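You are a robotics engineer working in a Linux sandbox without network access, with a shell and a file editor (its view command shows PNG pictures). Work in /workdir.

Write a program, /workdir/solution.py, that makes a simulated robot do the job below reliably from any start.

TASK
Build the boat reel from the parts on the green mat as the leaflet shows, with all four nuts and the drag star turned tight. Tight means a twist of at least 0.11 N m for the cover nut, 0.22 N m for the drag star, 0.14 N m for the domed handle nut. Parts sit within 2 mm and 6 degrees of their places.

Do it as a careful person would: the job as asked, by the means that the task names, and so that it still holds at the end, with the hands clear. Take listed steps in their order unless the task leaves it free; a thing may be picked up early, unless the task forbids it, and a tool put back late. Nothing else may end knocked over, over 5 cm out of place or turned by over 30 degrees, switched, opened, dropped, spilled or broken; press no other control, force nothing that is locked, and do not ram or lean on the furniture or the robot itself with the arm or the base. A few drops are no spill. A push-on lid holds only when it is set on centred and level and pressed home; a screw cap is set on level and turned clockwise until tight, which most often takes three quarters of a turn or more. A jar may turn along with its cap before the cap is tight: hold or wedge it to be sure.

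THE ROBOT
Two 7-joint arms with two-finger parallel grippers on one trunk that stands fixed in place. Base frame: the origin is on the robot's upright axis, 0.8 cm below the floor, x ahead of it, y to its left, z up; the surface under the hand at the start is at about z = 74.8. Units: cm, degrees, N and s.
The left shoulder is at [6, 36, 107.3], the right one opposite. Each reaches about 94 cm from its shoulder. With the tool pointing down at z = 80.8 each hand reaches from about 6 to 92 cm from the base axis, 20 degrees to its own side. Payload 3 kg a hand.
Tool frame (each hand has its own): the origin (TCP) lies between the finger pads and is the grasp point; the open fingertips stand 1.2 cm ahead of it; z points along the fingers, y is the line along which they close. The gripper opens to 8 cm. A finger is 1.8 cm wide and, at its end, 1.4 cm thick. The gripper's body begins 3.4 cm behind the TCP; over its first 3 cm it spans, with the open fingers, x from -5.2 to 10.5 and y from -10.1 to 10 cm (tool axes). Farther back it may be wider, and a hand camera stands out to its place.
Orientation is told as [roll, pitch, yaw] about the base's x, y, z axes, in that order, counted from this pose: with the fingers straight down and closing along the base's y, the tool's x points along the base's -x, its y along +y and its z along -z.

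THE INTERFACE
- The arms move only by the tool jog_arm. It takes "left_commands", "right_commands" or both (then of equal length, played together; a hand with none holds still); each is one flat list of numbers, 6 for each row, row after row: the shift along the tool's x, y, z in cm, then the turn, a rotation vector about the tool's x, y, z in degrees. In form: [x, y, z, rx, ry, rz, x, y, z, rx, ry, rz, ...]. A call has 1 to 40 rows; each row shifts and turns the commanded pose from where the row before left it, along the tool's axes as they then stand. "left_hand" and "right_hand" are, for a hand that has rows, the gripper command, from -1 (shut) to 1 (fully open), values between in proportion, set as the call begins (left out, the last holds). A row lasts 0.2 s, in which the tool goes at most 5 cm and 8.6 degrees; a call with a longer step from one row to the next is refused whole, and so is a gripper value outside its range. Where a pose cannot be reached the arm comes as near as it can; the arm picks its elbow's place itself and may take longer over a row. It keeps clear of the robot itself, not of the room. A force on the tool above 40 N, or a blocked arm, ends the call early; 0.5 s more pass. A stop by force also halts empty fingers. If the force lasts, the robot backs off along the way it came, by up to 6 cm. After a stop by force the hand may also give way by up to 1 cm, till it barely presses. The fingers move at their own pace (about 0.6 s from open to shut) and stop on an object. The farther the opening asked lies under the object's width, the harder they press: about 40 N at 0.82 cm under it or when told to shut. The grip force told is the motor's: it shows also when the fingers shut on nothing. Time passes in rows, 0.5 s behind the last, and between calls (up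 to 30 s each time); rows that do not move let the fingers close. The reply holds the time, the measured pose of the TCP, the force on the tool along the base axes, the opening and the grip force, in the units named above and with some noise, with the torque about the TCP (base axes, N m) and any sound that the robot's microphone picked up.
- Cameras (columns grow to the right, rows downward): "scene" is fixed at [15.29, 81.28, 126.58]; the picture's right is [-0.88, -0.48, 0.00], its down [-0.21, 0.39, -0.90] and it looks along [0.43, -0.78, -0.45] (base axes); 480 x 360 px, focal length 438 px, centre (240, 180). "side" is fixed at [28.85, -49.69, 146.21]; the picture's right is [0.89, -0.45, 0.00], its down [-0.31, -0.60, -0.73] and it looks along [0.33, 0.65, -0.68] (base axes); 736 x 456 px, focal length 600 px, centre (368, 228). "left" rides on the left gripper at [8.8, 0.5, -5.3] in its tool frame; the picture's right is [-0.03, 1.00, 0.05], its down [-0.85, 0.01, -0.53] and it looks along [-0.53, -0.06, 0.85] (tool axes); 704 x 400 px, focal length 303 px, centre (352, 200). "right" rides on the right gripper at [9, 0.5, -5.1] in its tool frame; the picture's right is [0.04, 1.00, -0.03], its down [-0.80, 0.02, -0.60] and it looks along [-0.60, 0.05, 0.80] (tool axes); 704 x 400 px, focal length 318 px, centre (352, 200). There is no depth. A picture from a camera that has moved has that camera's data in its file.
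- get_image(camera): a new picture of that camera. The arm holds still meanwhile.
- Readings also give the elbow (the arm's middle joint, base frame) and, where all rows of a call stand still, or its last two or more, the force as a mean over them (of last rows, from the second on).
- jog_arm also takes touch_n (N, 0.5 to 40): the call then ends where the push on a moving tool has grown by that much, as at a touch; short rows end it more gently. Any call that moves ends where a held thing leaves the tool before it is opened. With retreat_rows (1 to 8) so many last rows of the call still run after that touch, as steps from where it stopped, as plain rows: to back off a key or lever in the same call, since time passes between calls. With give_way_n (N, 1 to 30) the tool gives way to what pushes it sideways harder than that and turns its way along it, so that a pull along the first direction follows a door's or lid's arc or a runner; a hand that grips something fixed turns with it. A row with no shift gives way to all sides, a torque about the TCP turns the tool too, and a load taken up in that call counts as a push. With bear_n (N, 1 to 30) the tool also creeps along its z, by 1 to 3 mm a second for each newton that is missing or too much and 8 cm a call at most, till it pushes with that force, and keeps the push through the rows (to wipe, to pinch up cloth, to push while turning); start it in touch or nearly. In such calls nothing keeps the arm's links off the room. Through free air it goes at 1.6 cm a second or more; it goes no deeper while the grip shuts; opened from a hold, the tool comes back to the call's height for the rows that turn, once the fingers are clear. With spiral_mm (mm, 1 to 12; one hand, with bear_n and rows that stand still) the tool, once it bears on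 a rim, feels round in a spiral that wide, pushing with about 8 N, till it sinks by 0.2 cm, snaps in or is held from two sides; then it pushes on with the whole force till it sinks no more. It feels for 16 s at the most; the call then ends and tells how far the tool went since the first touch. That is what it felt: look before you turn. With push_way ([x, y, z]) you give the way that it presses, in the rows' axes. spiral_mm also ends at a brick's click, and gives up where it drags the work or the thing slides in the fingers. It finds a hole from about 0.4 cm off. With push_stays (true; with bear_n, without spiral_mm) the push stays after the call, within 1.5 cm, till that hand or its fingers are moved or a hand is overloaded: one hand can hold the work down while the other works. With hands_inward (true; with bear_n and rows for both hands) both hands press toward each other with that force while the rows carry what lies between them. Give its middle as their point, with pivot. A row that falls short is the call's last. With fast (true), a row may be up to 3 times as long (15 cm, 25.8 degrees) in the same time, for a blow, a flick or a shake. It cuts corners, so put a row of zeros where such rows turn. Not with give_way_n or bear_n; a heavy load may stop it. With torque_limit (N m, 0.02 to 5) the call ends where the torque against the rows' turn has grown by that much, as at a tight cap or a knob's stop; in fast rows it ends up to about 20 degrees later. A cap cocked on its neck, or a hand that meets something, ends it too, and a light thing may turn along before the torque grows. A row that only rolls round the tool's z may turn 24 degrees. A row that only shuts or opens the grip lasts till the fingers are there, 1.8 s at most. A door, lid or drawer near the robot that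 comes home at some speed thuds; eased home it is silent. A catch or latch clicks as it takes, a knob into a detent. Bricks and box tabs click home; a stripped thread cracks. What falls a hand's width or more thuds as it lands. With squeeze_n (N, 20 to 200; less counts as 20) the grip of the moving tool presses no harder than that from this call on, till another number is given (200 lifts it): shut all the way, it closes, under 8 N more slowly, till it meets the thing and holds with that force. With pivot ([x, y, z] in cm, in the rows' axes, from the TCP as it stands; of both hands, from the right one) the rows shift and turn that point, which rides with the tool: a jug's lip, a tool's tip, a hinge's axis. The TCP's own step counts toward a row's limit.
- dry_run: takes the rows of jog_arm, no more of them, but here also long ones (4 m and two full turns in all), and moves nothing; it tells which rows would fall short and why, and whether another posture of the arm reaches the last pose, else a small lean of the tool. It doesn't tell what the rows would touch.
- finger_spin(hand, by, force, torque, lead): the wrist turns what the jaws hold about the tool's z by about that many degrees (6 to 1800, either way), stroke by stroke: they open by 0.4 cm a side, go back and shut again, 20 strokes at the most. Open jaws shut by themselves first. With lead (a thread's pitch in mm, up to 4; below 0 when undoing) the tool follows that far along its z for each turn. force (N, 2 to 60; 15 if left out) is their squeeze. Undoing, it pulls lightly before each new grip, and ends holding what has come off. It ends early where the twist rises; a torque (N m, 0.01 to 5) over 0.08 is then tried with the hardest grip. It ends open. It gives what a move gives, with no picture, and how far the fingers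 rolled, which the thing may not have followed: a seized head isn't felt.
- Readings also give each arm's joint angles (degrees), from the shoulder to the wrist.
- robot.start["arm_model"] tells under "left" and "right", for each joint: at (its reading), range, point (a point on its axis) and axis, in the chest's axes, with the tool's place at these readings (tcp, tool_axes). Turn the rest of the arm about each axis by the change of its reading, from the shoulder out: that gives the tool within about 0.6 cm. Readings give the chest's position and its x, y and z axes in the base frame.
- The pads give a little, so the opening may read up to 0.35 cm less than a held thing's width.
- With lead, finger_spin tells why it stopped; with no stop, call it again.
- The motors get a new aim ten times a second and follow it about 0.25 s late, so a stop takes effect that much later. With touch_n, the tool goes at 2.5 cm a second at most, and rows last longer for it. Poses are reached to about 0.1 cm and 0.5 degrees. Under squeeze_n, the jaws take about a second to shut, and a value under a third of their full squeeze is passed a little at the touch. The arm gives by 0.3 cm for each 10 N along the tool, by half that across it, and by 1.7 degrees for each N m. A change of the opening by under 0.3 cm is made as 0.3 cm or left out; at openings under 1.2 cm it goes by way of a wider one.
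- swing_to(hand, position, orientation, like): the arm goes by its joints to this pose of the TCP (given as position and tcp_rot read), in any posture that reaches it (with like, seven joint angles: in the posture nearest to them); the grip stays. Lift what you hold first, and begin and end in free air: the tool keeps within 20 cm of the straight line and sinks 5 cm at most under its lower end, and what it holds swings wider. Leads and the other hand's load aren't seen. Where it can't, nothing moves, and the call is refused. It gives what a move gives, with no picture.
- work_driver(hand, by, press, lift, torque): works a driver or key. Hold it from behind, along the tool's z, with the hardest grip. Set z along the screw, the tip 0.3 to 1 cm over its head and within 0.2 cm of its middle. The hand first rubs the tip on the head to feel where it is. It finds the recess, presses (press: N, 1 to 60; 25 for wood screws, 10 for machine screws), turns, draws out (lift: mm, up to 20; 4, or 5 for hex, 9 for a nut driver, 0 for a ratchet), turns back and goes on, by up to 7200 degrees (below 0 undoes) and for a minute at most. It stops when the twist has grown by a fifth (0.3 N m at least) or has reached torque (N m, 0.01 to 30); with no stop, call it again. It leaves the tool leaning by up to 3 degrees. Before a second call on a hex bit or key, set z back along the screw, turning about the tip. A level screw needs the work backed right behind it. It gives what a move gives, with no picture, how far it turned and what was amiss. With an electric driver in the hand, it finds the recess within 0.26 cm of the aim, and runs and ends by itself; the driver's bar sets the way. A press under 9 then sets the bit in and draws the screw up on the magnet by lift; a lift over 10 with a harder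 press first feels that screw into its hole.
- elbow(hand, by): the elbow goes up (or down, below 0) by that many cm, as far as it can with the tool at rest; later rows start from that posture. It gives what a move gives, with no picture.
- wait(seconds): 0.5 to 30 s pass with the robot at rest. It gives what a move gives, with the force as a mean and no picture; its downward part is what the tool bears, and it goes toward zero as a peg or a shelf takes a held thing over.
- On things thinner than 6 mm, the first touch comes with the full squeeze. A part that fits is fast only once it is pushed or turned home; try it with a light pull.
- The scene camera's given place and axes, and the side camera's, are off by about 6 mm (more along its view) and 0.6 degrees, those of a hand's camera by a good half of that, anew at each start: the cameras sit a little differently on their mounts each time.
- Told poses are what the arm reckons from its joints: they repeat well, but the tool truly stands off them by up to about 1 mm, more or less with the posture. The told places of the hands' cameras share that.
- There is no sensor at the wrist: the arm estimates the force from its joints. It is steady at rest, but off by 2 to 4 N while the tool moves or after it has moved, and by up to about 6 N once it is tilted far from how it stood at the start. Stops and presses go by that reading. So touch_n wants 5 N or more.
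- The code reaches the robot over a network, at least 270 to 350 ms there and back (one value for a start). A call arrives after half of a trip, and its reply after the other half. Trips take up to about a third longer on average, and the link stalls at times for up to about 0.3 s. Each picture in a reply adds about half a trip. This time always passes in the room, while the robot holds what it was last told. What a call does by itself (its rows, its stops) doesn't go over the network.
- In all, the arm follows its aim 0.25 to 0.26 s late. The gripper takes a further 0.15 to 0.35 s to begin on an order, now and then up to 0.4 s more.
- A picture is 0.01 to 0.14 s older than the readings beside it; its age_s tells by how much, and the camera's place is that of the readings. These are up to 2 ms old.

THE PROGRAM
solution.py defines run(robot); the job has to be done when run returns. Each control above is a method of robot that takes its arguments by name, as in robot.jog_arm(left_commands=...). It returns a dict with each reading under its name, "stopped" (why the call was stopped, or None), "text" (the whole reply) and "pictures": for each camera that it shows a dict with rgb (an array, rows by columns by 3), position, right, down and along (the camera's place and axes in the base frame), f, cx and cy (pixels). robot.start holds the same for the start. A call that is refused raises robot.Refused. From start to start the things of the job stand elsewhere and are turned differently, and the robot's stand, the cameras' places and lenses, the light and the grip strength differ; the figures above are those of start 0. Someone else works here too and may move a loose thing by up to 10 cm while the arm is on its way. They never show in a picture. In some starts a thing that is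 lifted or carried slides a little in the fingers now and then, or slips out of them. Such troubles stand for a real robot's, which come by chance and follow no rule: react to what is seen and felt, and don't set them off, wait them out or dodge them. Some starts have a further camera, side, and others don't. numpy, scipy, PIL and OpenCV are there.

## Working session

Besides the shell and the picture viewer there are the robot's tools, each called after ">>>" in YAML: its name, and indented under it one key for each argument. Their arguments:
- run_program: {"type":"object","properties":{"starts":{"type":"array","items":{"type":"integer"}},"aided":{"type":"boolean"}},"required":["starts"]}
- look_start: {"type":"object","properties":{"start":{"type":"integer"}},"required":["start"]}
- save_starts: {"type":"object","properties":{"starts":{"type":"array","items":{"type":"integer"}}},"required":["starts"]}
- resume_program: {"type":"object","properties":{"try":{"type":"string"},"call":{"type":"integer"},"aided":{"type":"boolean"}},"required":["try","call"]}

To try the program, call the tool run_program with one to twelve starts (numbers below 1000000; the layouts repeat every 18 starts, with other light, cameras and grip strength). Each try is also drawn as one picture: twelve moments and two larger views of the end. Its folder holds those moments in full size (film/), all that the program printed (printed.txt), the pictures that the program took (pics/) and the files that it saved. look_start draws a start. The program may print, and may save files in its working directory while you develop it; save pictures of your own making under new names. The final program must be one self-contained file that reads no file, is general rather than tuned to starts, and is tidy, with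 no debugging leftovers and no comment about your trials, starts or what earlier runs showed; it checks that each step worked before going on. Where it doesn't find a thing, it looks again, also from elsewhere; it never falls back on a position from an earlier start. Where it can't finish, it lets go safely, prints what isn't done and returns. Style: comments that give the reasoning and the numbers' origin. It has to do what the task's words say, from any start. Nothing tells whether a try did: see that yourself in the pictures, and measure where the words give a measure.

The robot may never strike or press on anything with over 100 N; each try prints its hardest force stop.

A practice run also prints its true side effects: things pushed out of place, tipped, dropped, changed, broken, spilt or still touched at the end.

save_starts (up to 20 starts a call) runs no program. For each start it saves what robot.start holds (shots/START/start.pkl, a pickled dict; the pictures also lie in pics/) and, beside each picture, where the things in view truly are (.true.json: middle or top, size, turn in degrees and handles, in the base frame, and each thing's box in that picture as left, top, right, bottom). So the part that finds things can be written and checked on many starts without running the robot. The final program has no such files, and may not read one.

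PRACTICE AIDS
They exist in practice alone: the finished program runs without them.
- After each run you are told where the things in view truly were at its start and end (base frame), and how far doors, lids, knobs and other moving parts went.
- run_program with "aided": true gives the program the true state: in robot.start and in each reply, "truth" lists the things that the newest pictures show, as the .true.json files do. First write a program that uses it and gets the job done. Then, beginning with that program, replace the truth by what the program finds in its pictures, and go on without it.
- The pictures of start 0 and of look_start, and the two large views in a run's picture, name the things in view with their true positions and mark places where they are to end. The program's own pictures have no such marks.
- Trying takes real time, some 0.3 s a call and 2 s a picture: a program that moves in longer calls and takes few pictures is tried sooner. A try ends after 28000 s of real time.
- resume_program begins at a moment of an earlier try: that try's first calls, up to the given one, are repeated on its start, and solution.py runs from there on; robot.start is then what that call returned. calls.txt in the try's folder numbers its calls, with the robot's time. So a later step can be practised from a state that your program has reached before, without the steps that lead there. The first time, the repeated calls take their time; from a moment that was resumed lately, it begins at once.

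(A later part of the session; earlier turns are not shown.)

>>> run_program:
  starts: [112,113,114,115,116,117,118,119,120,121,122,123]
  aided: true

```text
start 112: the program ran to its end; ended at 1302 s after 484 calls; force stops 0; side effects: boat nut2 was dropped, not set down; picture: runs/032_start112/film.png
truly, at the start (base frame, cm): red sealed bearing middle [75.6, 18.2, 73.6], turned -35.0 degrees; boat reel spool middle [74.3, 7.8, 76.8], turned -77.0 degrees; gear bridge middle [39.7, 40.1, 76.6], turned 67.0 degrees; pinion gear middle [53.2, 6.9, 73.9], turned -139.0 degrees; dark ratchet wheel middle [77.5, -0.4, 75.2], turned -79.0 degrees; brass drive gear middle [44.8, 25.2, 73.6], turned -78.0 degrees; carbon drag disc middle [70.3, -2.0, 75.1], turned 113.0 degrees; pressure plate middle [44.2, 17.1, 73.6], turned -40.0 degrees; gear cover middle [56.1, 40.5, 74.9], turned 93.0 degrees; white spacer sleeve middle [52.2, 24.9, 73.9], turned 104.0 degrees; twin grip handle middle [47.1, 3.4, 74.6], turned 2.0 degrees; cover nut middle [60.9, 7.4, 73.7], turned 147.0 degrees; cover nut middle [73.5, 24.9, 73.7], turned -91.0 degrees; cover nut middle [59.4, 29.0, 73.7], turned -78.0 degrees; drag star middle [52.2, 14.2, 73.6], turned -93.0 degrees; domed handle nut middle [55.5, -4.7, 73.8], turned 80.0 degrees
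truly, at the end (base frame, cm): red sealed bearing middle [61.4, 20.8, 75.9], turned -16.0 degrees; boat reel spool middle [61.4, 20.8, 79.0], turned 160.0 degrees; gear bridge middle [61.4, 20.8, 83.9], turned -79.0 degrees; pinion gear middle [61.4, 20.8, 81.6], turned -71.0 degrees; dark ratchet wheel middle [59.0, 20.4, 81.1], turned 93.0 degrees; brass drive gear middle [59.0, 20.4, 81.7], turned -86.0 degrees; carbon drag disc middle [59.0, 20.3, 82.3], turned 102.0 degrees; pressure plate middle [59.0, 20.3, 82.8], turned -41.0 degrees; gear cover middle [61.4, 20.8, 82.7], turned -79.0 degrees; white spacer sleeve middle [52.2, 24.9, 73.9], turned 104.0 degrees; twin grip handle middle [47.1, 3.4, 74.6], turned 2.0 degrees; cover nut middle [60.9, 7.4, 73.7], turned 147.0 degrees; cover nut middle [73.5, 24.9, 73.7], turned -91.0 degrees; cover nut middle [61.0, 12.9, 73.9], turned -122.0 degrees; drag star middle [52.2, 14.2, 73.6], turned -93.0 degrees; domed handle nut middle [55.5, -4.7, 73.8], turned 80.0 degrees
== bearing 82 h16 r14 [11.6 -1.6  0.5] t180 ok 125
== bridge 159 h11 r18 [-9.8 18.2  5.2] t19 ok 189
== pinion 252 h18 r9 [-9.9 -9.3  0.8] t0 ok 288
== drive gear 302 h11 r16 [-15.1   9.2   0.4] t0 ok 334
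Stopped: it cannot be set on its foot. Not done: cover nut, cover nut, cover nut, spacer sleeve, drag star, handle, handle nut
== NOT RECOVERED cover nut 419 h17 r3 [-2.1 -8.3  0.8] t48

start 113: the program ran to its end; ended at 3331 s after 1172 calls; force stops 0; side effects: none; picture: runs/032_start113/film.png
truly, at the start (base frame, cm): red sealed bearing middle [38.5, 11.7, 75.3], turned 36.0 degrees; boat reel spool middle [70.2, -6.1, 78.5], turned -88.0 degrees; gear bridge middle [37.1, 31.5, 78.4], turned -46.0 degrees; pinion gear middle [44.3, -19.3, 75.5], turned -47.0 degrees; dark ratchet wheel middle [71.9, -14.8, 76.9], turned -109.0 degrees; brass drive gear middle [37.9, -9.0, 75.3], turned 18.0 degrees; carbon drag disc middle [64.2, -15.0, 76.8], turned 101.0 degrees; pressure plate middle [48.3, -15.0, 75.2], turned 110.0 degrees; gear cover middle [55.2, 27.7, 76.6], turned -52.0 degrees; white spacer sleeve middle [46.7, 30.0, 75.6], turned -92.0 degrees; twin grip handle middle [51.0, 1.3, 76.2], turned -50.0 degrees; cover nut middle [35.8, 3.9, 75.4], turned 105.0 degrees; cover nut middle [76.0, -21.0, 75.4], turned 50.0 degrees; cover nut middle [65.8, 16.1, 75.4], turned 92.0 degrees; drag star middle [39.9, 2.7, 75.3], turned -161.0 degrees; domed handle nut middle [46.2, -6.0, 75.5], turned -40.0 degrees
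truly, at the end (base frame, cm): red sealed bearing middle [57.5, 10.7, 77.6], turned 168.0 degrees; boat reel spool middle [57.5, 10.7, 80.8], turned 65.0 degrees; gear bridge middle [57.5, 10.6, 85.7], turned -86.0 degrees; brass drive gear middle [55.0, 10.4, 83.5], turned 58.0 degrees; pressure plate middle [55.0, 10.5, 84.6], turned 126.0 degrees; gear cover middle [57.5, 10.6, 84.5], turned -86.0 degrees; white spacer sleeve middle [55.0, 10.5, 85.8], turned -170.0 degrees; twin grip handle middle [55.0, 10.5, 89.3], turned 94.0 degrees; cover nut middle [55.5, 14.3, 85.7], turned 175.0 degrees; cover nut middle [56.0, 6.8, 85.7], turned 96.0 degrees; cover nut middle [61.6, 10.9, 85.7], turned 104.0 degrees; drag star middle [55.2, 10.6, 87.2], turned 23.0 degrees; domed handle nut middle [55.0, 10.5, 89.2], turned -46.0 degrees; black sealed bearing middle [41.0, -59.0, 75.2], turned -114.0 degrees; empty purple spool middle [46.5, -71.0, 76.8], turned -33.0 degrees; black post cap middle [48.7, -52.0, 75.5], turned -87.0 degrees
== bearing 112 h14 r0 [-4.1  0.4  2.9] t0 ok 173
== spool 186 h20 r1 [ -3.3 -28.1   3.6] t17 ok 227
== ratchet wheel 263 h19 r29 [ 10.8 -26.    1.4] t180 ok 344
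== pinion 359 h18 r3 [ -3.  -10.6   1.1] t167 ok 401
== drive gear 416 h12 r12 [-11.6  -8.6   0.5] t0 ok 448
== cover nut 611 h17 r4 [ 1.2 15.7  0.6] t0 ok 682
== cover nut 704 h17 r4 [-3.   3.6 11.3] t0 ok 789
== cover nut 809 h21 r20 [  8.4 -21.    1.8] t0 ok 901
== spacer sleeve 914 h20 r4 [-5.5  9.1  0.7] t90 ok 983
== drag star 996 h20 r15 [-15.4  -6.9   0.5] t0 ok 1052
== handle 1082 h9 r10 [-7.6 -7.9  1.5] t0 ok 1121
The reel is built.

start 114: the program ran to its end; ended at 4276 s after 1516 calls; force stops 0; side effects: none; picture: runs/032_start114/film.png
truly, at the start (base frame, cm): red sealed bearing middle [49.2, -18.8, 74.9], turned 112.0 degrees; boat reel spool middle [76.9, -29.0, 78.1], turned -120.0 degrees; gear bridge middle [60.9, 11.8, 78.0], turned -157.0 degrees; pinion gear middle [63.5, 0.1, 75.1], turned 121.0 degrees; dark ratchet wheel middle [73.5, -37.4, 76.5], turned -114.0 degrees; brass drive gear middle [56.2, -26.0, 74.9], turned 93.0 degrees; carbon drag disc middle [66.8, -33.3, 76.4], turned -134.0 degrees; pressure plate middle [55.6, -27.9, 75.6], turned -66.0 degrees; gear cover middle [86.0, 5.4, 76.2], turned 22.0 degrees; white spacer sleeve middle [47.8, -34.3, 75.2], turned -78.0 degrees; twin grip handle middle [59.8, -11.7, 75.8], turned -32.0 degrees; cover nut middle [68.4, -17.2, 75.0], turned 84.0 degrees; cover nut middle [81.8, -2.9, 75.0], turned -33.0 degrees; cover nut middle [62.4, -8.3, 75.0], turned -36.0 degrees; drag star middle [54.0, -2.4, 74.9], turned 107.0 degrees; domed handle nut middle [52.4, -33.4, 75.1], turned 170.0 degrees
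truly, at the end (base frame, cm): red sealed bearing middle [72.8, -9.4, 77.2], turned 43.0 degrees; boat reel spool middle [72.8, -9.4, 80.4], turned 144.0 degrees; gear bridge middle [72.8, -9.4, 85.4], turned -102.0 degrees; pinion gear middle [72.8, -9.4, 83.1], turned 97.0 degrees; dark ratchet wheel middle [70.3, -8.9, 82.5], turned 17.0 degrees; brass drive gear middle [70.3, -8.8, 83.2], turned -94.0 degrees; carbon drag disc middle [70.3, -8.9, 83.8], turned -23.0 degrees; pressure plate middle [70.3, -8.9, 84.3], turned 35.0 degrees; gear cover middle [72.8, -9.4, 84.2], turned -102.0 degrees; white spacer sleeve middle [70.3, -8.9, 85.6], turned -106.0 degrees; twin grip handle middle [70.2, -8.9, 89.1], turned -102.0 degrees; cover nut middle [70.3, -12.8, 85.4], turned 64.0 degrees; cover nut middle [71.8, -5.4, 85.4], turned 64.0 degrees; cover nut middle [76.9, -10.3, 85.4], turned 114.0 degrees; drag star middle [70.5, -8.7, 87.0], turned 30.0 degrees; domed handle nut middle [70.3, -8.9, 89.0], turned 43.0 degrees
== bearing 132 h14 r11 [-11.8  -7.8   0.5] t0 ok 174
== spool 187 h15 r9 [  6.3 -11.    3.6] t18 ok 275
== ratchet wheel 311 h15 r10 [ 6.5 -5.4  0.9] t6 ok 380
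== pinion 393 h18 r11 [-9.3  9.8  0.7] t90 ok 523
== drive gear 548 h21 r18 [-11.3 -16.1   0.5] t0 ok 578
== pressure plate 621 h14 r11 [-7.1 -8.9  0.4] t0 ok 657
== cover nut 695 h18 r9 [-10.7  -0.9   0.6] t0 ok 761
== cover nut 783 h13 r12 [-11.    4.    0.6] t0 ok 867
== cover nut 887 h13 r13 [ -9.5 -10.4   9.3] t0 ok 1063
== spacer sleeve 1076 h20 r31 [-20.9 -33.6   0.8] t180 ok 1156
== drag star 1169 h20 r2 [10.5 31.7  0.5] t0 ok 1263
== handle nut 1326 h15 r25 [-17.5 -26.2   0.7] t180 ok 1515
The reel is built.

start 115: the program ran to its end; ended at 1621 s after 594 calls; force stops 0; side effects: none; picture: runs/032_start115/film.png
truly, at the start (base frame, cm): red sealed bearing middle [54.7, 1.4, 73.6], turned -90.0 degrees; boat reel spool middle [67.7, -14.0, 76.8], turned -68.0 degrees; gear bridge middle [50.9, 24.0, 76.7], turned -26.0 degrees; pinion gear middle [47.2, 13.2, 73.9], turned -175.0 degrees; dark ratchet wheel middle [72.3, -21.8, 75.3], turned -55.0 degrees; brass drive gear middle [51.4, 9.9, 73.6], turned 165.0 degrees; carbon drag disc middle [65.0, -24.5, 75.2], turned 103.0 degrees; pressure plate middle [74.8, 10.7, 73.6], turned -147.0 degrees; gear cover middle [70.8, 30.7, 75.0], turned -141.0 degrees; white spacer sleeve middle [75.8, 14.9, 74.0], turned -165.0 degrees; twin grip handle middle [45.9, -21.3, 74.6], turned 102.0 degrees; cover nut middle [46.8, -1.9, 73.7], turned -47.0 degrees; cover nut middle [43.5, -6.0, 73.7], turned 112.0 degrees; cover nut middle [63.2, 16.9, 73.7], turned -119.0 degrees; drag star middle [56.6, 14.0, 73.6], turned -117.0 degrees; domed handle nut middle [78.9, -0.3, 73.9], turned 8.0 degrees
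truly, at the end (base frame, cm): red sealed bearing middle [65.3, 2.2, 75.9], turned -59.0 degrees; boat reel spool middle [65.3, 2.2, 79.1], turned 109.0 degrees; gear bridge middle [65.3, 2.2, 84.1], turned -97.0 degrees; pinion gear middle [63.6, 4.4, 81.8], turned 148.0 degrees; brass drive gear middle [51.4, 9.9, 73.6], turned 165.0 degrees; carbon drag disc middle [65.0, -24.5, 75.2], turned 103.0 degrees; pressure plate middle [74.8, 10.7, 73.6], turned -147.0 degrees; gear cover middle [70.8, 30.7, 75.0], turned -141.0 degrees; white spacer sleeve middle [75.8, 14.9, 74.0], turned -165.0 degrees; twin grip handle middle [45.9, -21.3, 74.6], turned 102.0 degrees; cover nut middle [46.8, -1.9, 73.7], turned -47.0 degrees; cover nut middle [43.5, -6.0, 73.7], turned 112.0 degrees; cover nut middle [49.8, 2.9, 73.7], turned -116.0 degrees; drag star middle [56.6, 14.0, 73.6], turned -117.0 degrees; domed handle nut middle [52.3, -6.8, 73.9], turned 165.0 degrees; black sealed bearing middle [39.6, -56.4, 73.6], turned -97.0 degrees
== spool 113 h15 r10 [  3.7 -14.3   4.7] t18 ok 152
Stopped: the fingers did not close on it. Not done: pinion, drive gear, drag disc, pressure plate, gear cover, cover nut, cover nut, cover nut, spacer sleeve, drag star, handle, handle nut
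== NOT RECOVERED pinion 208 h18 r0 [-1.9  2.1  8.9] t90

start 116: the program ran to its end; ended at 1617 s after 552 calls; force stops 0; side effects: none; picture: runs/032_start116/film.png
truly, at the start (base frame, cm): red sealed bearing middle [48.4, 3.9, 74.0], turned -7.0 degrees; boat reel spool middle [81.7, -11.6, 77.3], turned -76.0 degrees; gear bridge middle [55.3, 33.9, 77.1], turned -67.0 degrees; pinion gear middle [58.8, -16.2, 74.2], turned 133.0 degrees; dark ratchet wheel middle [85.1, -20.1, 75.7], turned 86.0 degrees; brass drive gear middle [51.9, -13.6, 74.0], turned -133.0 degrees; carbon drag disc middle [77.6, -22.0, 75.6], turned -86.0 degrees; pressure plate middle [50.8, 15.4, 74.0], turned 155.0 degrees; gear cover middle [73.0, 25.6, 75.4], turned -129.0 degrees; white spacer sleeve middle [63.6, -8.3, 74.3], turned -74.0 degrees; twin grip handle middle [54.2, -3.6, 75.0], turned -54.0 degrees; cover nut middle [85.5, 2.4, 74.1], turned 131.0 degrees; cover nut middle [59.5, -22.9, 74.1], turned -3.0 degrees; cover nut middle [50.8, 18.0, 74.1], turned 108.0 degrees; drag star middle [84.3, 9.6, 74.0], turned -74.0 degrees; domed handle nut middle [55.7, 3.0, 74.2], turned 93.0 degrees
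truly, at the end (base frame, cm): red sealed bearing middle [70.7, 4.5, 76.3], turned -31.0 degrees; boat reel spool middle [55.2, 19.0, 77.0], turned 140.0 degrees; gear bridge middle [55.3, 33.9, 77.1], turned -67.0 degrees; pinion gear middle [58.8, -16.2, 74.2], turned 133.0 degrees; dark ratchet wheel middle [85.1, -20.1, 75.7], turned 86.0 degrees; brass drive gear middle [51.9, -13.6, 74.0], turned -133.0 degrees; carbon drag disc middle [77.6, -22.0, 75.6], turned -86.0 degrees; pressure plate middle [50.8, 15.4, 74.0], turned 155.0 degrees; gear cover middle [73.0, 25.6, 75.4], turned -129.0 degrees; white spacer sleeve middle [63.6, -8.3, 74.3], turned -74.0 degrees; twin grip handle middle [54.2, -3.6, 75.0], turned -54.0 degrees; cover nut middle [59.6, 15.4, 74.1], turned 24.0 degrees; cover nut middle [58.6, -23.6, 74.1], turned -9.0 degrees; cover nut middle [50.8, 18.0, 74.1], turned 108.0 degrees; drag star middle [55.3, 9.4, 74.0], turned -180.0 degrees; domed handle nut middle [55.7, 3.0, 74.2], turned 93.0 degrees
== bearing 104 h16 r20 [-20.9   1.6   1.1] t90 ok 203
Stopped: the hand met something on the way down to it. Not done: spool, bridge, ratchet wheel, pinion, drive gear, drag disc, pressure plate, gear cover, cover nut, cover nut, cover nut, spacer sleeve, drag star, handle, handle nut
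== NOT RECOVERED spool 218 h19 r7 [-12.  -29.3   3.5] t90

start 117: the program ran to its end; ended at 1085 s after 340 calls; force stops 0; side effects: boat spool was dropped, not set down; picture: runs/032_start117/film.png
truly, at the start (base frame, cm): red sealed bearing middle [53.7, -19.4, 73.6], turned -145.0 degrees; boat reel spool middle [67.7, -29.2, 76.7], turned -95.0 degrees; gear bridge middle [50.0, 17.7, 76.6], turned -178.0 degrees; pinion gear middle [50.7, -8.5, 73.8], turned -89.0 degrees; dark ratchet wheel middle [68.2, -37.8, 75.2], turned -109.0 degrees; brass drive gear middle [46.8, 8.7, 73.6], turned -12.0 degrees; carbon drag disc middle [60.9, -37.2, 75.1], turned 90.0 degrees; pressure plate middle [56.9, -6.7, 74.0], turned 153.0 degrees; gear cover middle [73.8, 5.5, 74.9], turned -104.0 degrees; white spacer sleeve middle [72.1, -11.6, 73.9], turned 173.0 degrees; twin grip handle middle [77.0, -15.2, 74.5], turned -75.0 degrees; cover nut middle [45.7, -23.9, 73.7], turned 177.0 degrees; cover nut middle [42.0, -10.2, 73.7], turned 112.0 degrees; cover nut middle [40.9, -13.3, 73.7], turned -52.0 degrees; drag star middle [47.8, -37.6, 73.6], turned 143.0 degrees; domed handle nut middle [45.8, -19.0, 73.8], turned 26.0 degrees
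truly, at the end (base frame, cm): red sealed bearing middle [62.1, -12.4, 75.8], turned -159.0 degrees; boat reel spool middle [65.7, -20.3, 77.2], turned -27.0 degrees; gear bridge middle [50.0, 17.7, 76.6], turned -178.0 degrees; pinion gear middle [50.7, -8.5, 73.8], turned -89.0 degrees; dark ratchet wheel middle [68.2, -37.9, 75.2], turned -109.0 degrees; brass drive gear middle [46.8, 8.7, 73.6], turned -12.0 degrees; carbon drag disc middle [60.9, -37.3, 75.1], turned 90.0 degrees; pressure plate middle [56.9, -6.7, 74.0], turned 153.0 degrees; gear cover middle [73.8, 5.5, 74.9], turned -104.0 degrees; twin grip handle middle [59.1, 4.5, 74.5], turned 100.0 degrees; cover nut middle [45.7, -23.9, 73.7], turned 177.0 degrees; cover nut middle [42.0, -10.2, 73.7], turned 112.0 degrees; cover nut middle [40.9, -13.3, 73.7], turned -52.0 degrees; drag star middle [47.8, -37.6, 73.6], turned 143.0 degrees; domed handle nut middle [45.8, -19.0, 73.8], turned 26.0 degrees; blue supply spool middle [37.4, -59.2, 74.7], turned -98.0 degrees
== bearing 80 h10 r8 [-8.  -8.6  0.5] t0 ok 122
Stopped: it was not found. Not done: spool, bridge, ratchet wheel, pinion, drive gear, drag disc, pressure plate, gear cover, cover nut, cover nut, cover nut, spacer sleeve, drag star, handle, handle nut
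== NOT RECOVERED spool 135 h16 r6 [ 4.6 -7.8  4.3] t62

start 118: the program ran to its end; ended at 3331 s after 1160 calls; force stops 1, the hardest at 40 N; side effects: none; picture: runs/032_start118/film.png
truly, at the start (base frame, cm): red sealed bearing middle [62.7, 22.9, 73.8], turned -54.0 degrees; boat reel spool middle [68.1, -8.9, 77.1], turned -91.0 degrees; gear bridge middle [47.5, 37.3, 76.9], turned 102.0 degrees; pinion gear middle [42.2, 24.0, 74.0], turned -126.0 degrees; dark ratchet wheel middle [69.4, -18.0, 75.5], turned -91.0 degrees; brass drive gear middle [62.4, -0.1, 73.8], turned -101.0 degrees; carbon drag disc middle [61.5, -17.8, 75.4], turned -91.0 degrees; pressure plate middle [41.4, -16.4, 73.7], turned 83.0 degrees; gear cover middle [65.5, 37.1, 75.2], turned 55.0 degrees; white spacer sleeve middle [72.3, 11.1, 74.1], turned 136.0 degrees; twin grip handle middle [55.3, 19.7, 74.8], turned 81.0 degrees; cover nut middle [40.2, -1.1, 73.9], turned -94.0 degrees; cover nut middle [46.5, -9.5, 73.9], turned 142.0 degrees; cover nut middle [52.5, 6.3, 73.9], turned 2.0 degrees; drag star middle [49.2, -1.5, 73.8], turned 75.0 degrees; domed handle nut middle [77.0, -10.4, 74.0], turned -99.0 degrees
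truly, at the end (base frame, cm): red sealed bearing middle [60.5, 8.1, 76.1], turned 95.0 degrees; boat reel spool middle [60.5, 8.1, 79.4], turned 144.0 degrees; gear bridge middle [60.4, 8.0, 84.5], turned -93.0 degrees; pinion gear middle [60.5, 8.1, 82.1], turned -174.0 degrees; dark ratchet wheel middle [57.8, 8.2, 81.6], turned -130.0 degrees; brass drive gear middle [57.8, 8.2, 82.3], turned -112.0 degrees; carbon drag disc middle [57.8, 8.1, 82.8], turned -18.0 degrees; pressure plate middle [57.9, 8.2, 83.4], turned 80.0 degrees; gear cover middle [60.5, 8.1, 83.2], turned -93.0 degrees; white spacer sleeve middle [57.8, 8.2, 84.7], turned -152.0 degrees; twin grip handle middle [57.8, 8.2, 88.3], turned 87.0 degrees; cover nut middle [58.5, 4.4, 84.5], turned 24.0 degrees; cover nut middle [64.7, 7.9, 84.5], turned -41.0 degrees; cover nut middle [58.9, 12.0, 84.5], turned 128.0 degrees; drag star middle [57.8, 8.0, 86.1], turned -110.0 degrees; domed handle nut middle [57.8, 8.2, 88.1], turned 116.0 degrees
== bearing 83 h11 r12 [ 2.4 13.9  0.5] t0 ok 125
== pinion 205 h18 r16 [-12.5  16.2   0.8] t0 ok 243
== drag disc 279 h12 r17 [  1.1 -18.9   1.3] t0 ok 312
== pressure plate 326 h21 r2 [-6.9 -6.6  0.4] t180 ok 440
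== gear cover 454 h24 r1 [-7.1 23.4  2.4] t7 ok 485
== cover nut 498 h14 r8 [-8.8 -5.7  0.8] t90 ok 590
== cover nut 610 h17 r5 [-11.5   3.    0.6] t180 ok 712
== cover nut 766 h11 r19 [-12.9 -15.2   0.6] t0 ok 853
== spacer sleeve 867 h18 r7 [ 9.9 -4.4  1. ] t67 ok 907
== drag star 920 h11 r12 [ -8.4 -11.2   0.6] t180 ok 1021
== handle 1034 h9 r20 [-11.3  18.7   1.6] t0 ok 1071
== handle nut 1085 h19 r6 [  5.7 -22.8   2. ] t0 ok 1159
The reel is built.

start 119: the program ran to its end; ended at 4133 s after 1340 calls; force stops 0; side effects: boat handle was dropped, not set down; picture: runs/032_start119/film.png
truly, at the start (base frame, cm): red sealed bearing middle [74.9, 31.1, 75.1], turned 148.0 degrees; boat reel spool middle [76.0, 14.0, 78.3], turned -72.0 degrees; gear bridge middle [46.6, 42.8, 78.1], turned 42.0 degrees; pinion gear middle [62.4, 12.7, 75.4], turned 78.0 degrees; dark ratchet wheel middle [79.9, 6.3, 76.7], turned -72.0 degrees; brass drive gear middle [65.9, 38.5, 75.1], turned 63.0 degrees; carbon drag disc middle [72.8, 3.9, 76.6], turned -72.0 degrees; pressure plate middle [54.4, 2.7, 75.1], turned -178.0 degrees; gear cover middle [66.7, 54.8, 76.4], turned -111.0 degrees; white spacer sleeve middle [46.0, 19.7, 75.5], turned -161.0 degrees; twin grip handle middle [52.1, 21.8, 76.1], turned -99.0 degrees; cover nut middle [58.3, 40.8, 75.2], turned 48.0 degrees; cover nut middle [54.8, -4.9, 75.2], turned -139.0 degrees; cover nut middle [47.2, 14.0, 75.2], turned -112.0 degrees; drag star middle [63.6, 3.3, 75.1], turned -173.0 degrees; domed handle nut middle [52.8, 30.2, 75.4], turned -136.0 degrees
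truly, at the end (base frame, cm): red sealed bearing middle [64.9, 24.4, 77.4], turned 75.0 degrees; boat reel spool middle [64.9, 24.4, 80.5], turned -56.0 degrees; gear bridge middle [64.9, 24.4, 85.3], turned -75.0 degrees; pinion gear middle [64.9, 24.4, 83.0], turned -101.0 degrees; dark ratchet wheel middle [62.5, 23.8, 82.5], turned -121.0 degrees; brass drive gear middle [62.5, 23.8, 83.1], turned 37.0 degrees; carbon drag disc middle [62.5, 23.8, 83.7], turned -41.0 degrees; pressure plate middle [62.5, 23.8, 84.2], turned -35.0 degrees; gear cover middle [64.9, 24.4, 84.1], turned -76.0 degrees; white spacer sleeve middle [62.5, 23.8, 85.4], turned -153.0 degrees; twin grip handle middle [57.7, 22.7, 75.5], turned -72.0 degrees; cover nut middle [62.4, 27.5, 85.3], turned 175.0 degrees; cover nut middle [68.8, 25.4, 85.3], turned -151.0 degrees; cover nut middle [64.2, 20.5, 85.3], turned 76.0 degrees; drag star middle [62.3, 24.0, 86.7], turned 130.0 degrees; domed handle nut middle [51.9, 28.2, 75.4], turned -145.0 degrees
== bearing 64 h12 r9 [10.7  4.   1.1] t90 ok 221
== spool 234 h14 r9 [ 5.  -7.7  4.3] t39 ok 270
== bridge 283 h13 r14 [-6.2 13.4  3.6] t0 ok 313
== ratchet wheel 327 h12 r20 [  9.  -18.8   1.4] t0 ok 367
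== pinion 380 h18 r6 [ -4.4 -11.9   0.7] t0 ok 416
== drive gear 429 h20 r11 [ 3.3 11.5  0.4] t0 ok 459
== drag disc 474 h19 r8 [-0.4 -7.7  0.1] t0 ok 511
== pressure plate 524 h20 r10 [-8.1 -8.1  0.4] t0 ok 560
== cover nut 614 h16 r2 [-23.8  10.    0.5] t180 ok 707
== spacer sleeve 955 h13 r16 [-17.6   2.1   0.7] t90 ok 1049
== drag star 1062 h5 r18 [-10.7 -17.4   0.4] t0 ok 1113
Stopped: it was not found. Not done: handle, handle nut
== NOT RECOVERED handle 1126 h13 r8 [-8.   0.2  0.8] t85

start 120: the program ran to its end; ended at 1015 s after 324 calls; force stops 0; side effects: none; picture: runs/032_start120/film.png
truly, at the start (base frame, cm): red sealed bearing middle [76.8, 29.3, 74.5], turned -81.0 degrees; boat reel spool middle [79.1, 15.1, 77.4], turned -150.0 degrees; gear bridge middle [49.8, 31.8, 77.4], turned -26.0 degrees; pinion gear middle [55.0, -10.0, 74.7], turned -99.0 degrees; dark ratchet wheel middle [77.5, -7.5, 76.1], turned -79.0 degrees; brass drive gear middle [43.7, 19.7, 74.5], turned 34.0 degrees; carbon drag disc middle [70.2, -8.9, 76.0], turned -79.0 degrees; pressure plate middle [51.7, -5.7, 74.4], turned 157.0 degrees; gear cover middle [63.9, 38.5, 75.8], turned 168.0 degrees; white spacer sleeve middle [84.6, 3.8, 74.8], turned -12.0 degrees; twin grip handle middle [49.7, 10.5, 75.4], turned 96.0 degrees; cover nut middle [56.3, 2.4, 74.6], turned 66.0 degrees; cover nut middle [52.7, 21.1, 74.6], turned 150.0 degrees; cover nut middle [83.5, -16.6, 74.6], turned -150.0 degrees; drag star middle [57.5, 9.2, 74.5], turned -37.0 degrees; domed handle nut middle [61.2, -2.4, 74.7], turned 96.0 degrees
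truly, at the end (base frame, cm): red sealed bearing middle [65.3, 15.0, 76.7], turned 1.0 degrees; boat reel spool middle [106.6, -8.4, 77.4], turned -149.0 degrees; gear bridge middle [49.8, 31.8, 77.4], turned -26.0 degrees; pinion gear middle [55.0, -10.0, 74.7], turned -99.0 degrees; dark ratchet wheel middle [77.5, -7.5, 76.1], turned -79.0 degrees; brass drive gear middle [43.7, 19.7, 74.5], turned 34.0 degrees; carbon drag disc middle [70.2, -8.9, 76.0], turned -79.0 degrees; pressure plate middle [51.7, -5.7, 74.4], turned 157.0 degrees; gear cover middle [63.9, 38.5, 75.8], turned 168.0 degrees; white spacer sleeve middle [56.2, -2.0, 74.8], turned -117.0 degrees; twin grip handle middle [49.7, 10.5, 75.4], turned 96.0 degrees; cover nut middle [56.3, 2.4, 74.6], turned 66.0 degrees; cover nut middle [52.7, 21.1, 74.6], turned 150.0 degrees; cover nut middle [60.1, -7.3, 74.6], turned -22.0 degrees; drag star middle [57.5, 9.2, 74.5], turned -37.0 degrees; domed handle nut middle [61.2, -2.4, 74.7], turned 96.0 degrees
Stopped: it was not found. Not done: spool, bridge, ratchet wheel, pinion, drive gear, drag disc, pressure plate, gear cover, cover nut, cover nut, cover nut, spacer sleeve, drag star, handle, handle nut
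== NOT RECOVERED spool 164 h22 r1 [ 36.8 -32.3   3.5] t18

start 121: the program ran to its end; ended at 1958 s after 670 calls; force stops 0; side effects: none; picture: runs/032_start121/film.png
truly, at the start (base frame, cm): red sealed bearing middle [48.8, 17.7, 75.5], turned 93.0 degrees; boat reel spool middle [84.3, 0.2, 78.8], turned -73.0 degrees; gear bridge middle [56.7, 26.4, 78.6], turned 101.0 degrees; pinion gear middle [64.0, 0.7, 75.7], turned -83.0 degrees; dark ratchet wheel middle [88.3, -8.0, 77.1], turned -73.0 degrees; brass drive gear middle [54.6, 1.9, 75.5], turned 135.0 degrees; carbon drag disc middle [80.8, -10.4, 77.0], turned -73.0 degrees; pressure plate middle [91.7, -17.0, 75.4], turned 27.0 degrees; gear cover middle [71.0, 34.4, 76.8], turned -39.0 degrees; white spacer sleeve middle [68.8, 1.5, 75.8], turned 19.0 degrees; twin grip handle middle [79.1, 22.7, 76.5], turned 168.0 degrees; cover nut middle [68.1, -21.1, 75.6], turned 100.0 degrees; cover nut middle [60.4, 14.1, 75.6], turned 147.0 degrees; cover nut middle [69.3, -1.9, 75.6], turned -51.0 degrees; drag star middle [61.7, 7.5, 75.5], turned 134.0 degrees; domed handle nut middle [64.1, -16.1, 75.7], turned -3.0 degrees
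truly, at the end (base frame, cm): red sealed bearing middle [74.3, 11.9, 77.8], turned -28.0 degrees; boat reel spool middle [74.3, 11.9, 81.1], turned -110.0 degrees; gear bridge middle [74.3, 11.9, 86.2], turned -76.0 degrees; pinion gear middle [72.9, 8.9, 83.8], turned -78.0 degrees; dark ratchet wheel middle [71.8, 11.3, 83.2], turned 159.0 degrees; brass drive gear middle [54.6, 1.9, 75.5], turned 135.0 degrees; carbon drag disc middle [80.8, -10.4, 77.0], turned -72.0 degrees; pressure plate middle [91.7, -17.0, 75.4], turned 27.0 degrees; gear cover middle [71.0, 34.4, 76.8], turned -39.0 degrees; white spacer sleeve middle [63.2, -0.9, 75.8], turned 167.0 degrees; twin grip handle middle [61.2, 25.0, 76.5], turned 135.0 degrees; cover nut middle [67.2, -9.0, 75.6], turned 145.0 degrees; cover nut middle [60.4, 14.1, 75.6], turned 147.0 degrees; cover nut middle [61.8, -7.1, 75.6], turned 60.0 degrees; drag star middle [61.7, 7.5, 75.5], turned 134.0 degrees; domed handle nut middle [64.1, -16.1, 75.7], turned -3.0 degrees
== bearing 85 h18 r23 [-22.4  10.    0.5] t0 ok 127
== spool 140 h20 r6 [ -5.8 -13.2   4.2] t35 ok 181
== bridge 194 h10 r14 [-7.1 15.2  3.7] t0 ok 224
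== ratchet wheel 239 h15 r9 [  3.9 -13.3   1.4] t0 ok 279
Stopped: it cannot be set on its foot. Not done: pinion, drive gear, drag disc, pressure plate, gear cover, cover nut, cover nut, cover nut, spacer sleeve, drag star, handle, handle nut
== NOT RECOVERED pinion 293 h18 r0 [-2.2 -2.6  8.9] t90

start 122: the program ran to its end; ended at 1539 s after 537 calls; force stops 0; side effects: none; picture: runs/032_start122/film.png
truly, at the start (base frame, cm): red sealed bearing middle [67.5, 11.4, 75.0], turned 107.0 degrees; boat reel spool middle [67.6, -4.6, 78.2], turned -60.0 degrees; gear bridge middle [39.9, 31.7, 78.1], turned 146.0 degrees; pinion gear middle [72.3, 12.1, 75.3], turned 21.0 degrees; dark ratchet wheel middle [73.1, -11.7, 76.6], turned -60.0 degrees; brass drive gear middle [52.8, 15.6, 75.0], turned 145.0 degrees; carbon drag disc middle [66.4, -15.5, 76.6], turned -60.0 degrees; pressure plate middle [74.9, 6.8, 75.0], turned -61.0 degrees; gear cover middle [62.2, 25.3, 76.4], turned 89.0 degrees; white spacer sleeve middle [62.6, 14.8, 75.3], turned -53.0 degrees; twin grip handle middle [47.1, 5.1, 76.0], turned 41.0 degrees; cover nut middle [44.6, -22.1, 75.1], turned -73.0 degrees; cover nut middle [45.0, -3.8, 75.1], turned 12.0 degrees; cover nut middle [50.8, -1.1, 75.1], turned -23.0 degrees; drag star middle [48.5, -10.6, 75.0], turned -136.0 degrees; domed handle nut middle [40.6, -12.7, 75.2], turned -127.0 degrees
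truly, at the end (base frame, cm): red sealed bearing middle [59.4, 5.6, 77.3], turned 179.0 degrees; boat reel spool middle [59.4, 5.5, 80.6], turned 70.0 degrees; gear bridge middle [59.4, 5.6, 85.5], turned -82.0 degrees; pinion gear middle [62.2, 3.4, 83.2], turned 113.0 degrees; dark ratchet wheel middle [56.9, 5.2, 82.6], turned -14.0 degrees; brass drive gear middle [44.5, 8.5, 75.0], turned 43.0 degrees; carbon drag disc middle [66.4, -15.5, 76.6], turned -60.0 degrees; pressure plate middle [74.9, 6.8, 75.0], turned -61.0 degrees; gear cover middle [62.2, 25.3, 76.4], turned 89.0 degrees; white spacer sleeve middle [62.6, 14.8, 75.3], turned -53.0 degrees; twin grip handle middle [44.5, 22.5, 76.0], turned 131.0 degrees; cover nut middle [44.6, -22.1, 75.1], turned -73.0 degrees; cover nut middle [45.0, -3.8, 75.1], turned 12.0 degrees; cover nut middle [50.8, -1.1, 75.1], turned -23.0 degrees; drag star middle [48.5, -10.6, 75.0], turned -136.0 degrees; domed handle nut middle [40.6, -12.7, 75.2], turned -127.0 degrees
== bearing 81 h14 r12 [-6.5 11.1  1.5] t0 ok 126
Stopped: it cannot be set on its foot. Not done: pinion, drive gear, drag disc, pressure plate, gear cover, cover nut, cover nut, cover nut, spacer sleeve, drag star, handle, handle nut
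== NOT RECOVERED pinion 207 h18 r0 [ 2.4 -2.7  8.9] t90

start 123: the program ran to its end; ended at 4853 s after 1622 calls; force stops 1, the hardest at 47 N; side effects: none; picture: runs/032_start123/film.png
truly, at the start (base frame, cm): red sealed bearing middle [61.8, -15.6, 75.2], turned 66.0 degrees; boat reel spool middle [85.6, -17.5, 78.4], turned -81.0 degrees; gear bridge middle [53.2, 20.3, 78.2], turned -177.0 degrees; pinion gear middle [65.6, 22.6, 75.5], turned -93.0 degrees; dark ratchet wheel middle [88.2, -26.0, 76.8], turned 104.0 degrees; brass drive gear middle [69.2, -0.3, 75.2], turned -93.0 degrees; carbon drag disc middle [80.8, -27.0, 76.7], turned 118.0 degrees; pressure plate middle [67.0, -14.4, 75.2], turned -92.0 degrees; gear cover middle [76.0, 26.1, 76.5], turned -4.0 degrees; white spacer sleeve middle [73.1, 12.8, 75.6], turned 163.0 degrees; twin grip handle middle [62.8, -3.1, 76.2], turned 70.0 degrees; cover nut middle [55.1, -3.0, 75.3], turned 153.0 degrees; cover nut middle [70.2, -19.6, 75.3], turned 105.0 degrees; cover nut middle [59.8, -21.3, 75.3], turned -93.0 degrees; drag star middle [63.9, 13.0, 75.2], turned -111.0 degrees; domed handle nut middle [70.5, -6.7, 75.4], turned -101.0 degrees
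truly, at the end (base frame, cm): red sealed bearing middle [77.8, -2.0, 77.5], turned -165.0 degrees; boat reel spool middle [77.8, -2.0, 80.6], turned -134.0 degrees; gear bridge middle [77.7, -2.0, 85.5], turned -75.0 degrees; pinion gear middle [77.8, -2.0, 83.2], turned 148.0 degrees; dark ratchet wheel middle [75.4, -2.6, 82.7], turned 7.0 degrees; brass drive gear middle [75.3, -2.6, 83.3], turned -178.0 degrees; carbon drag disc middle [75.4, -2.6, 83.9], turned -110.0 degrees; pressure plate middle [75.4, -2.6, 84.4], turned -100.0 degrees; gear cover middle [77.8, -2.0, 84.3], turned -76.0 degrees; white spacer sleeve middle [75.4, -2.6, 85.6], turned 174.0 degrees; twin grip handle middle [75.3, -2.6, 89.1], turned 102.0 degrees; cover nut middle [75.2, 1.1, 85.5], turned -15.0 degrees; cover nut middle [77.0, -6.0, 85.5], turned -118.0 degrees; cover nut middle [81.7, -1.0, 85.5], turned -85.0 degrees; drag star middle [75.4, -2.8, 87.0], turned -62.0 degrees; domed handle nut middle [17.3, -2.5, 5.5], turned -149.0 degrees
== bearing 103 h11 r8 [-8.1 -5.7  0.4] t0 ok 145
== bridge 179 h23 r8 [-6.1  7.1  4.4] t5 ok 217
== ratchet wheel 231 h15 r10 [  0.4 -15.9   1.4] t180 ok 343
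== pinion 356 h18 r6 [-6.3  8.8  0.7] t90 ok 425
== drive gear 440 h12 r8 [-11.8  -7.3   0.4] t0 ok 471
== gear cover 531 h22 r5 [ 1.  11.6  1.8] t0 ok 587
== cover nut 601 h17 r10 [-4.8 -8.9  0.5] t180 ok 762
== cover nut 785 h16 r11 [-13.    4.3   0.5] t0 ok 871
== cover nut 923 h14 r11 [-5.3  7.4  0.5] t180 ok 1129
== spacer sleeve 1143 h9 r16 [-5.2 14.5  0.7] t90 ok 1217
== drag star 1231 h9 r9 [-7.   9.6  0.4] t0 ok 1294
== handle 1307 h20 r2 [-2.7 -0.  15.1] t0 ok 1326
Stopped: the right hand found no way. Not done: handle nut
== NOT RECOVERED handle nut 1340 h20 r2 [-62.   15.3 -73.3] t44
```

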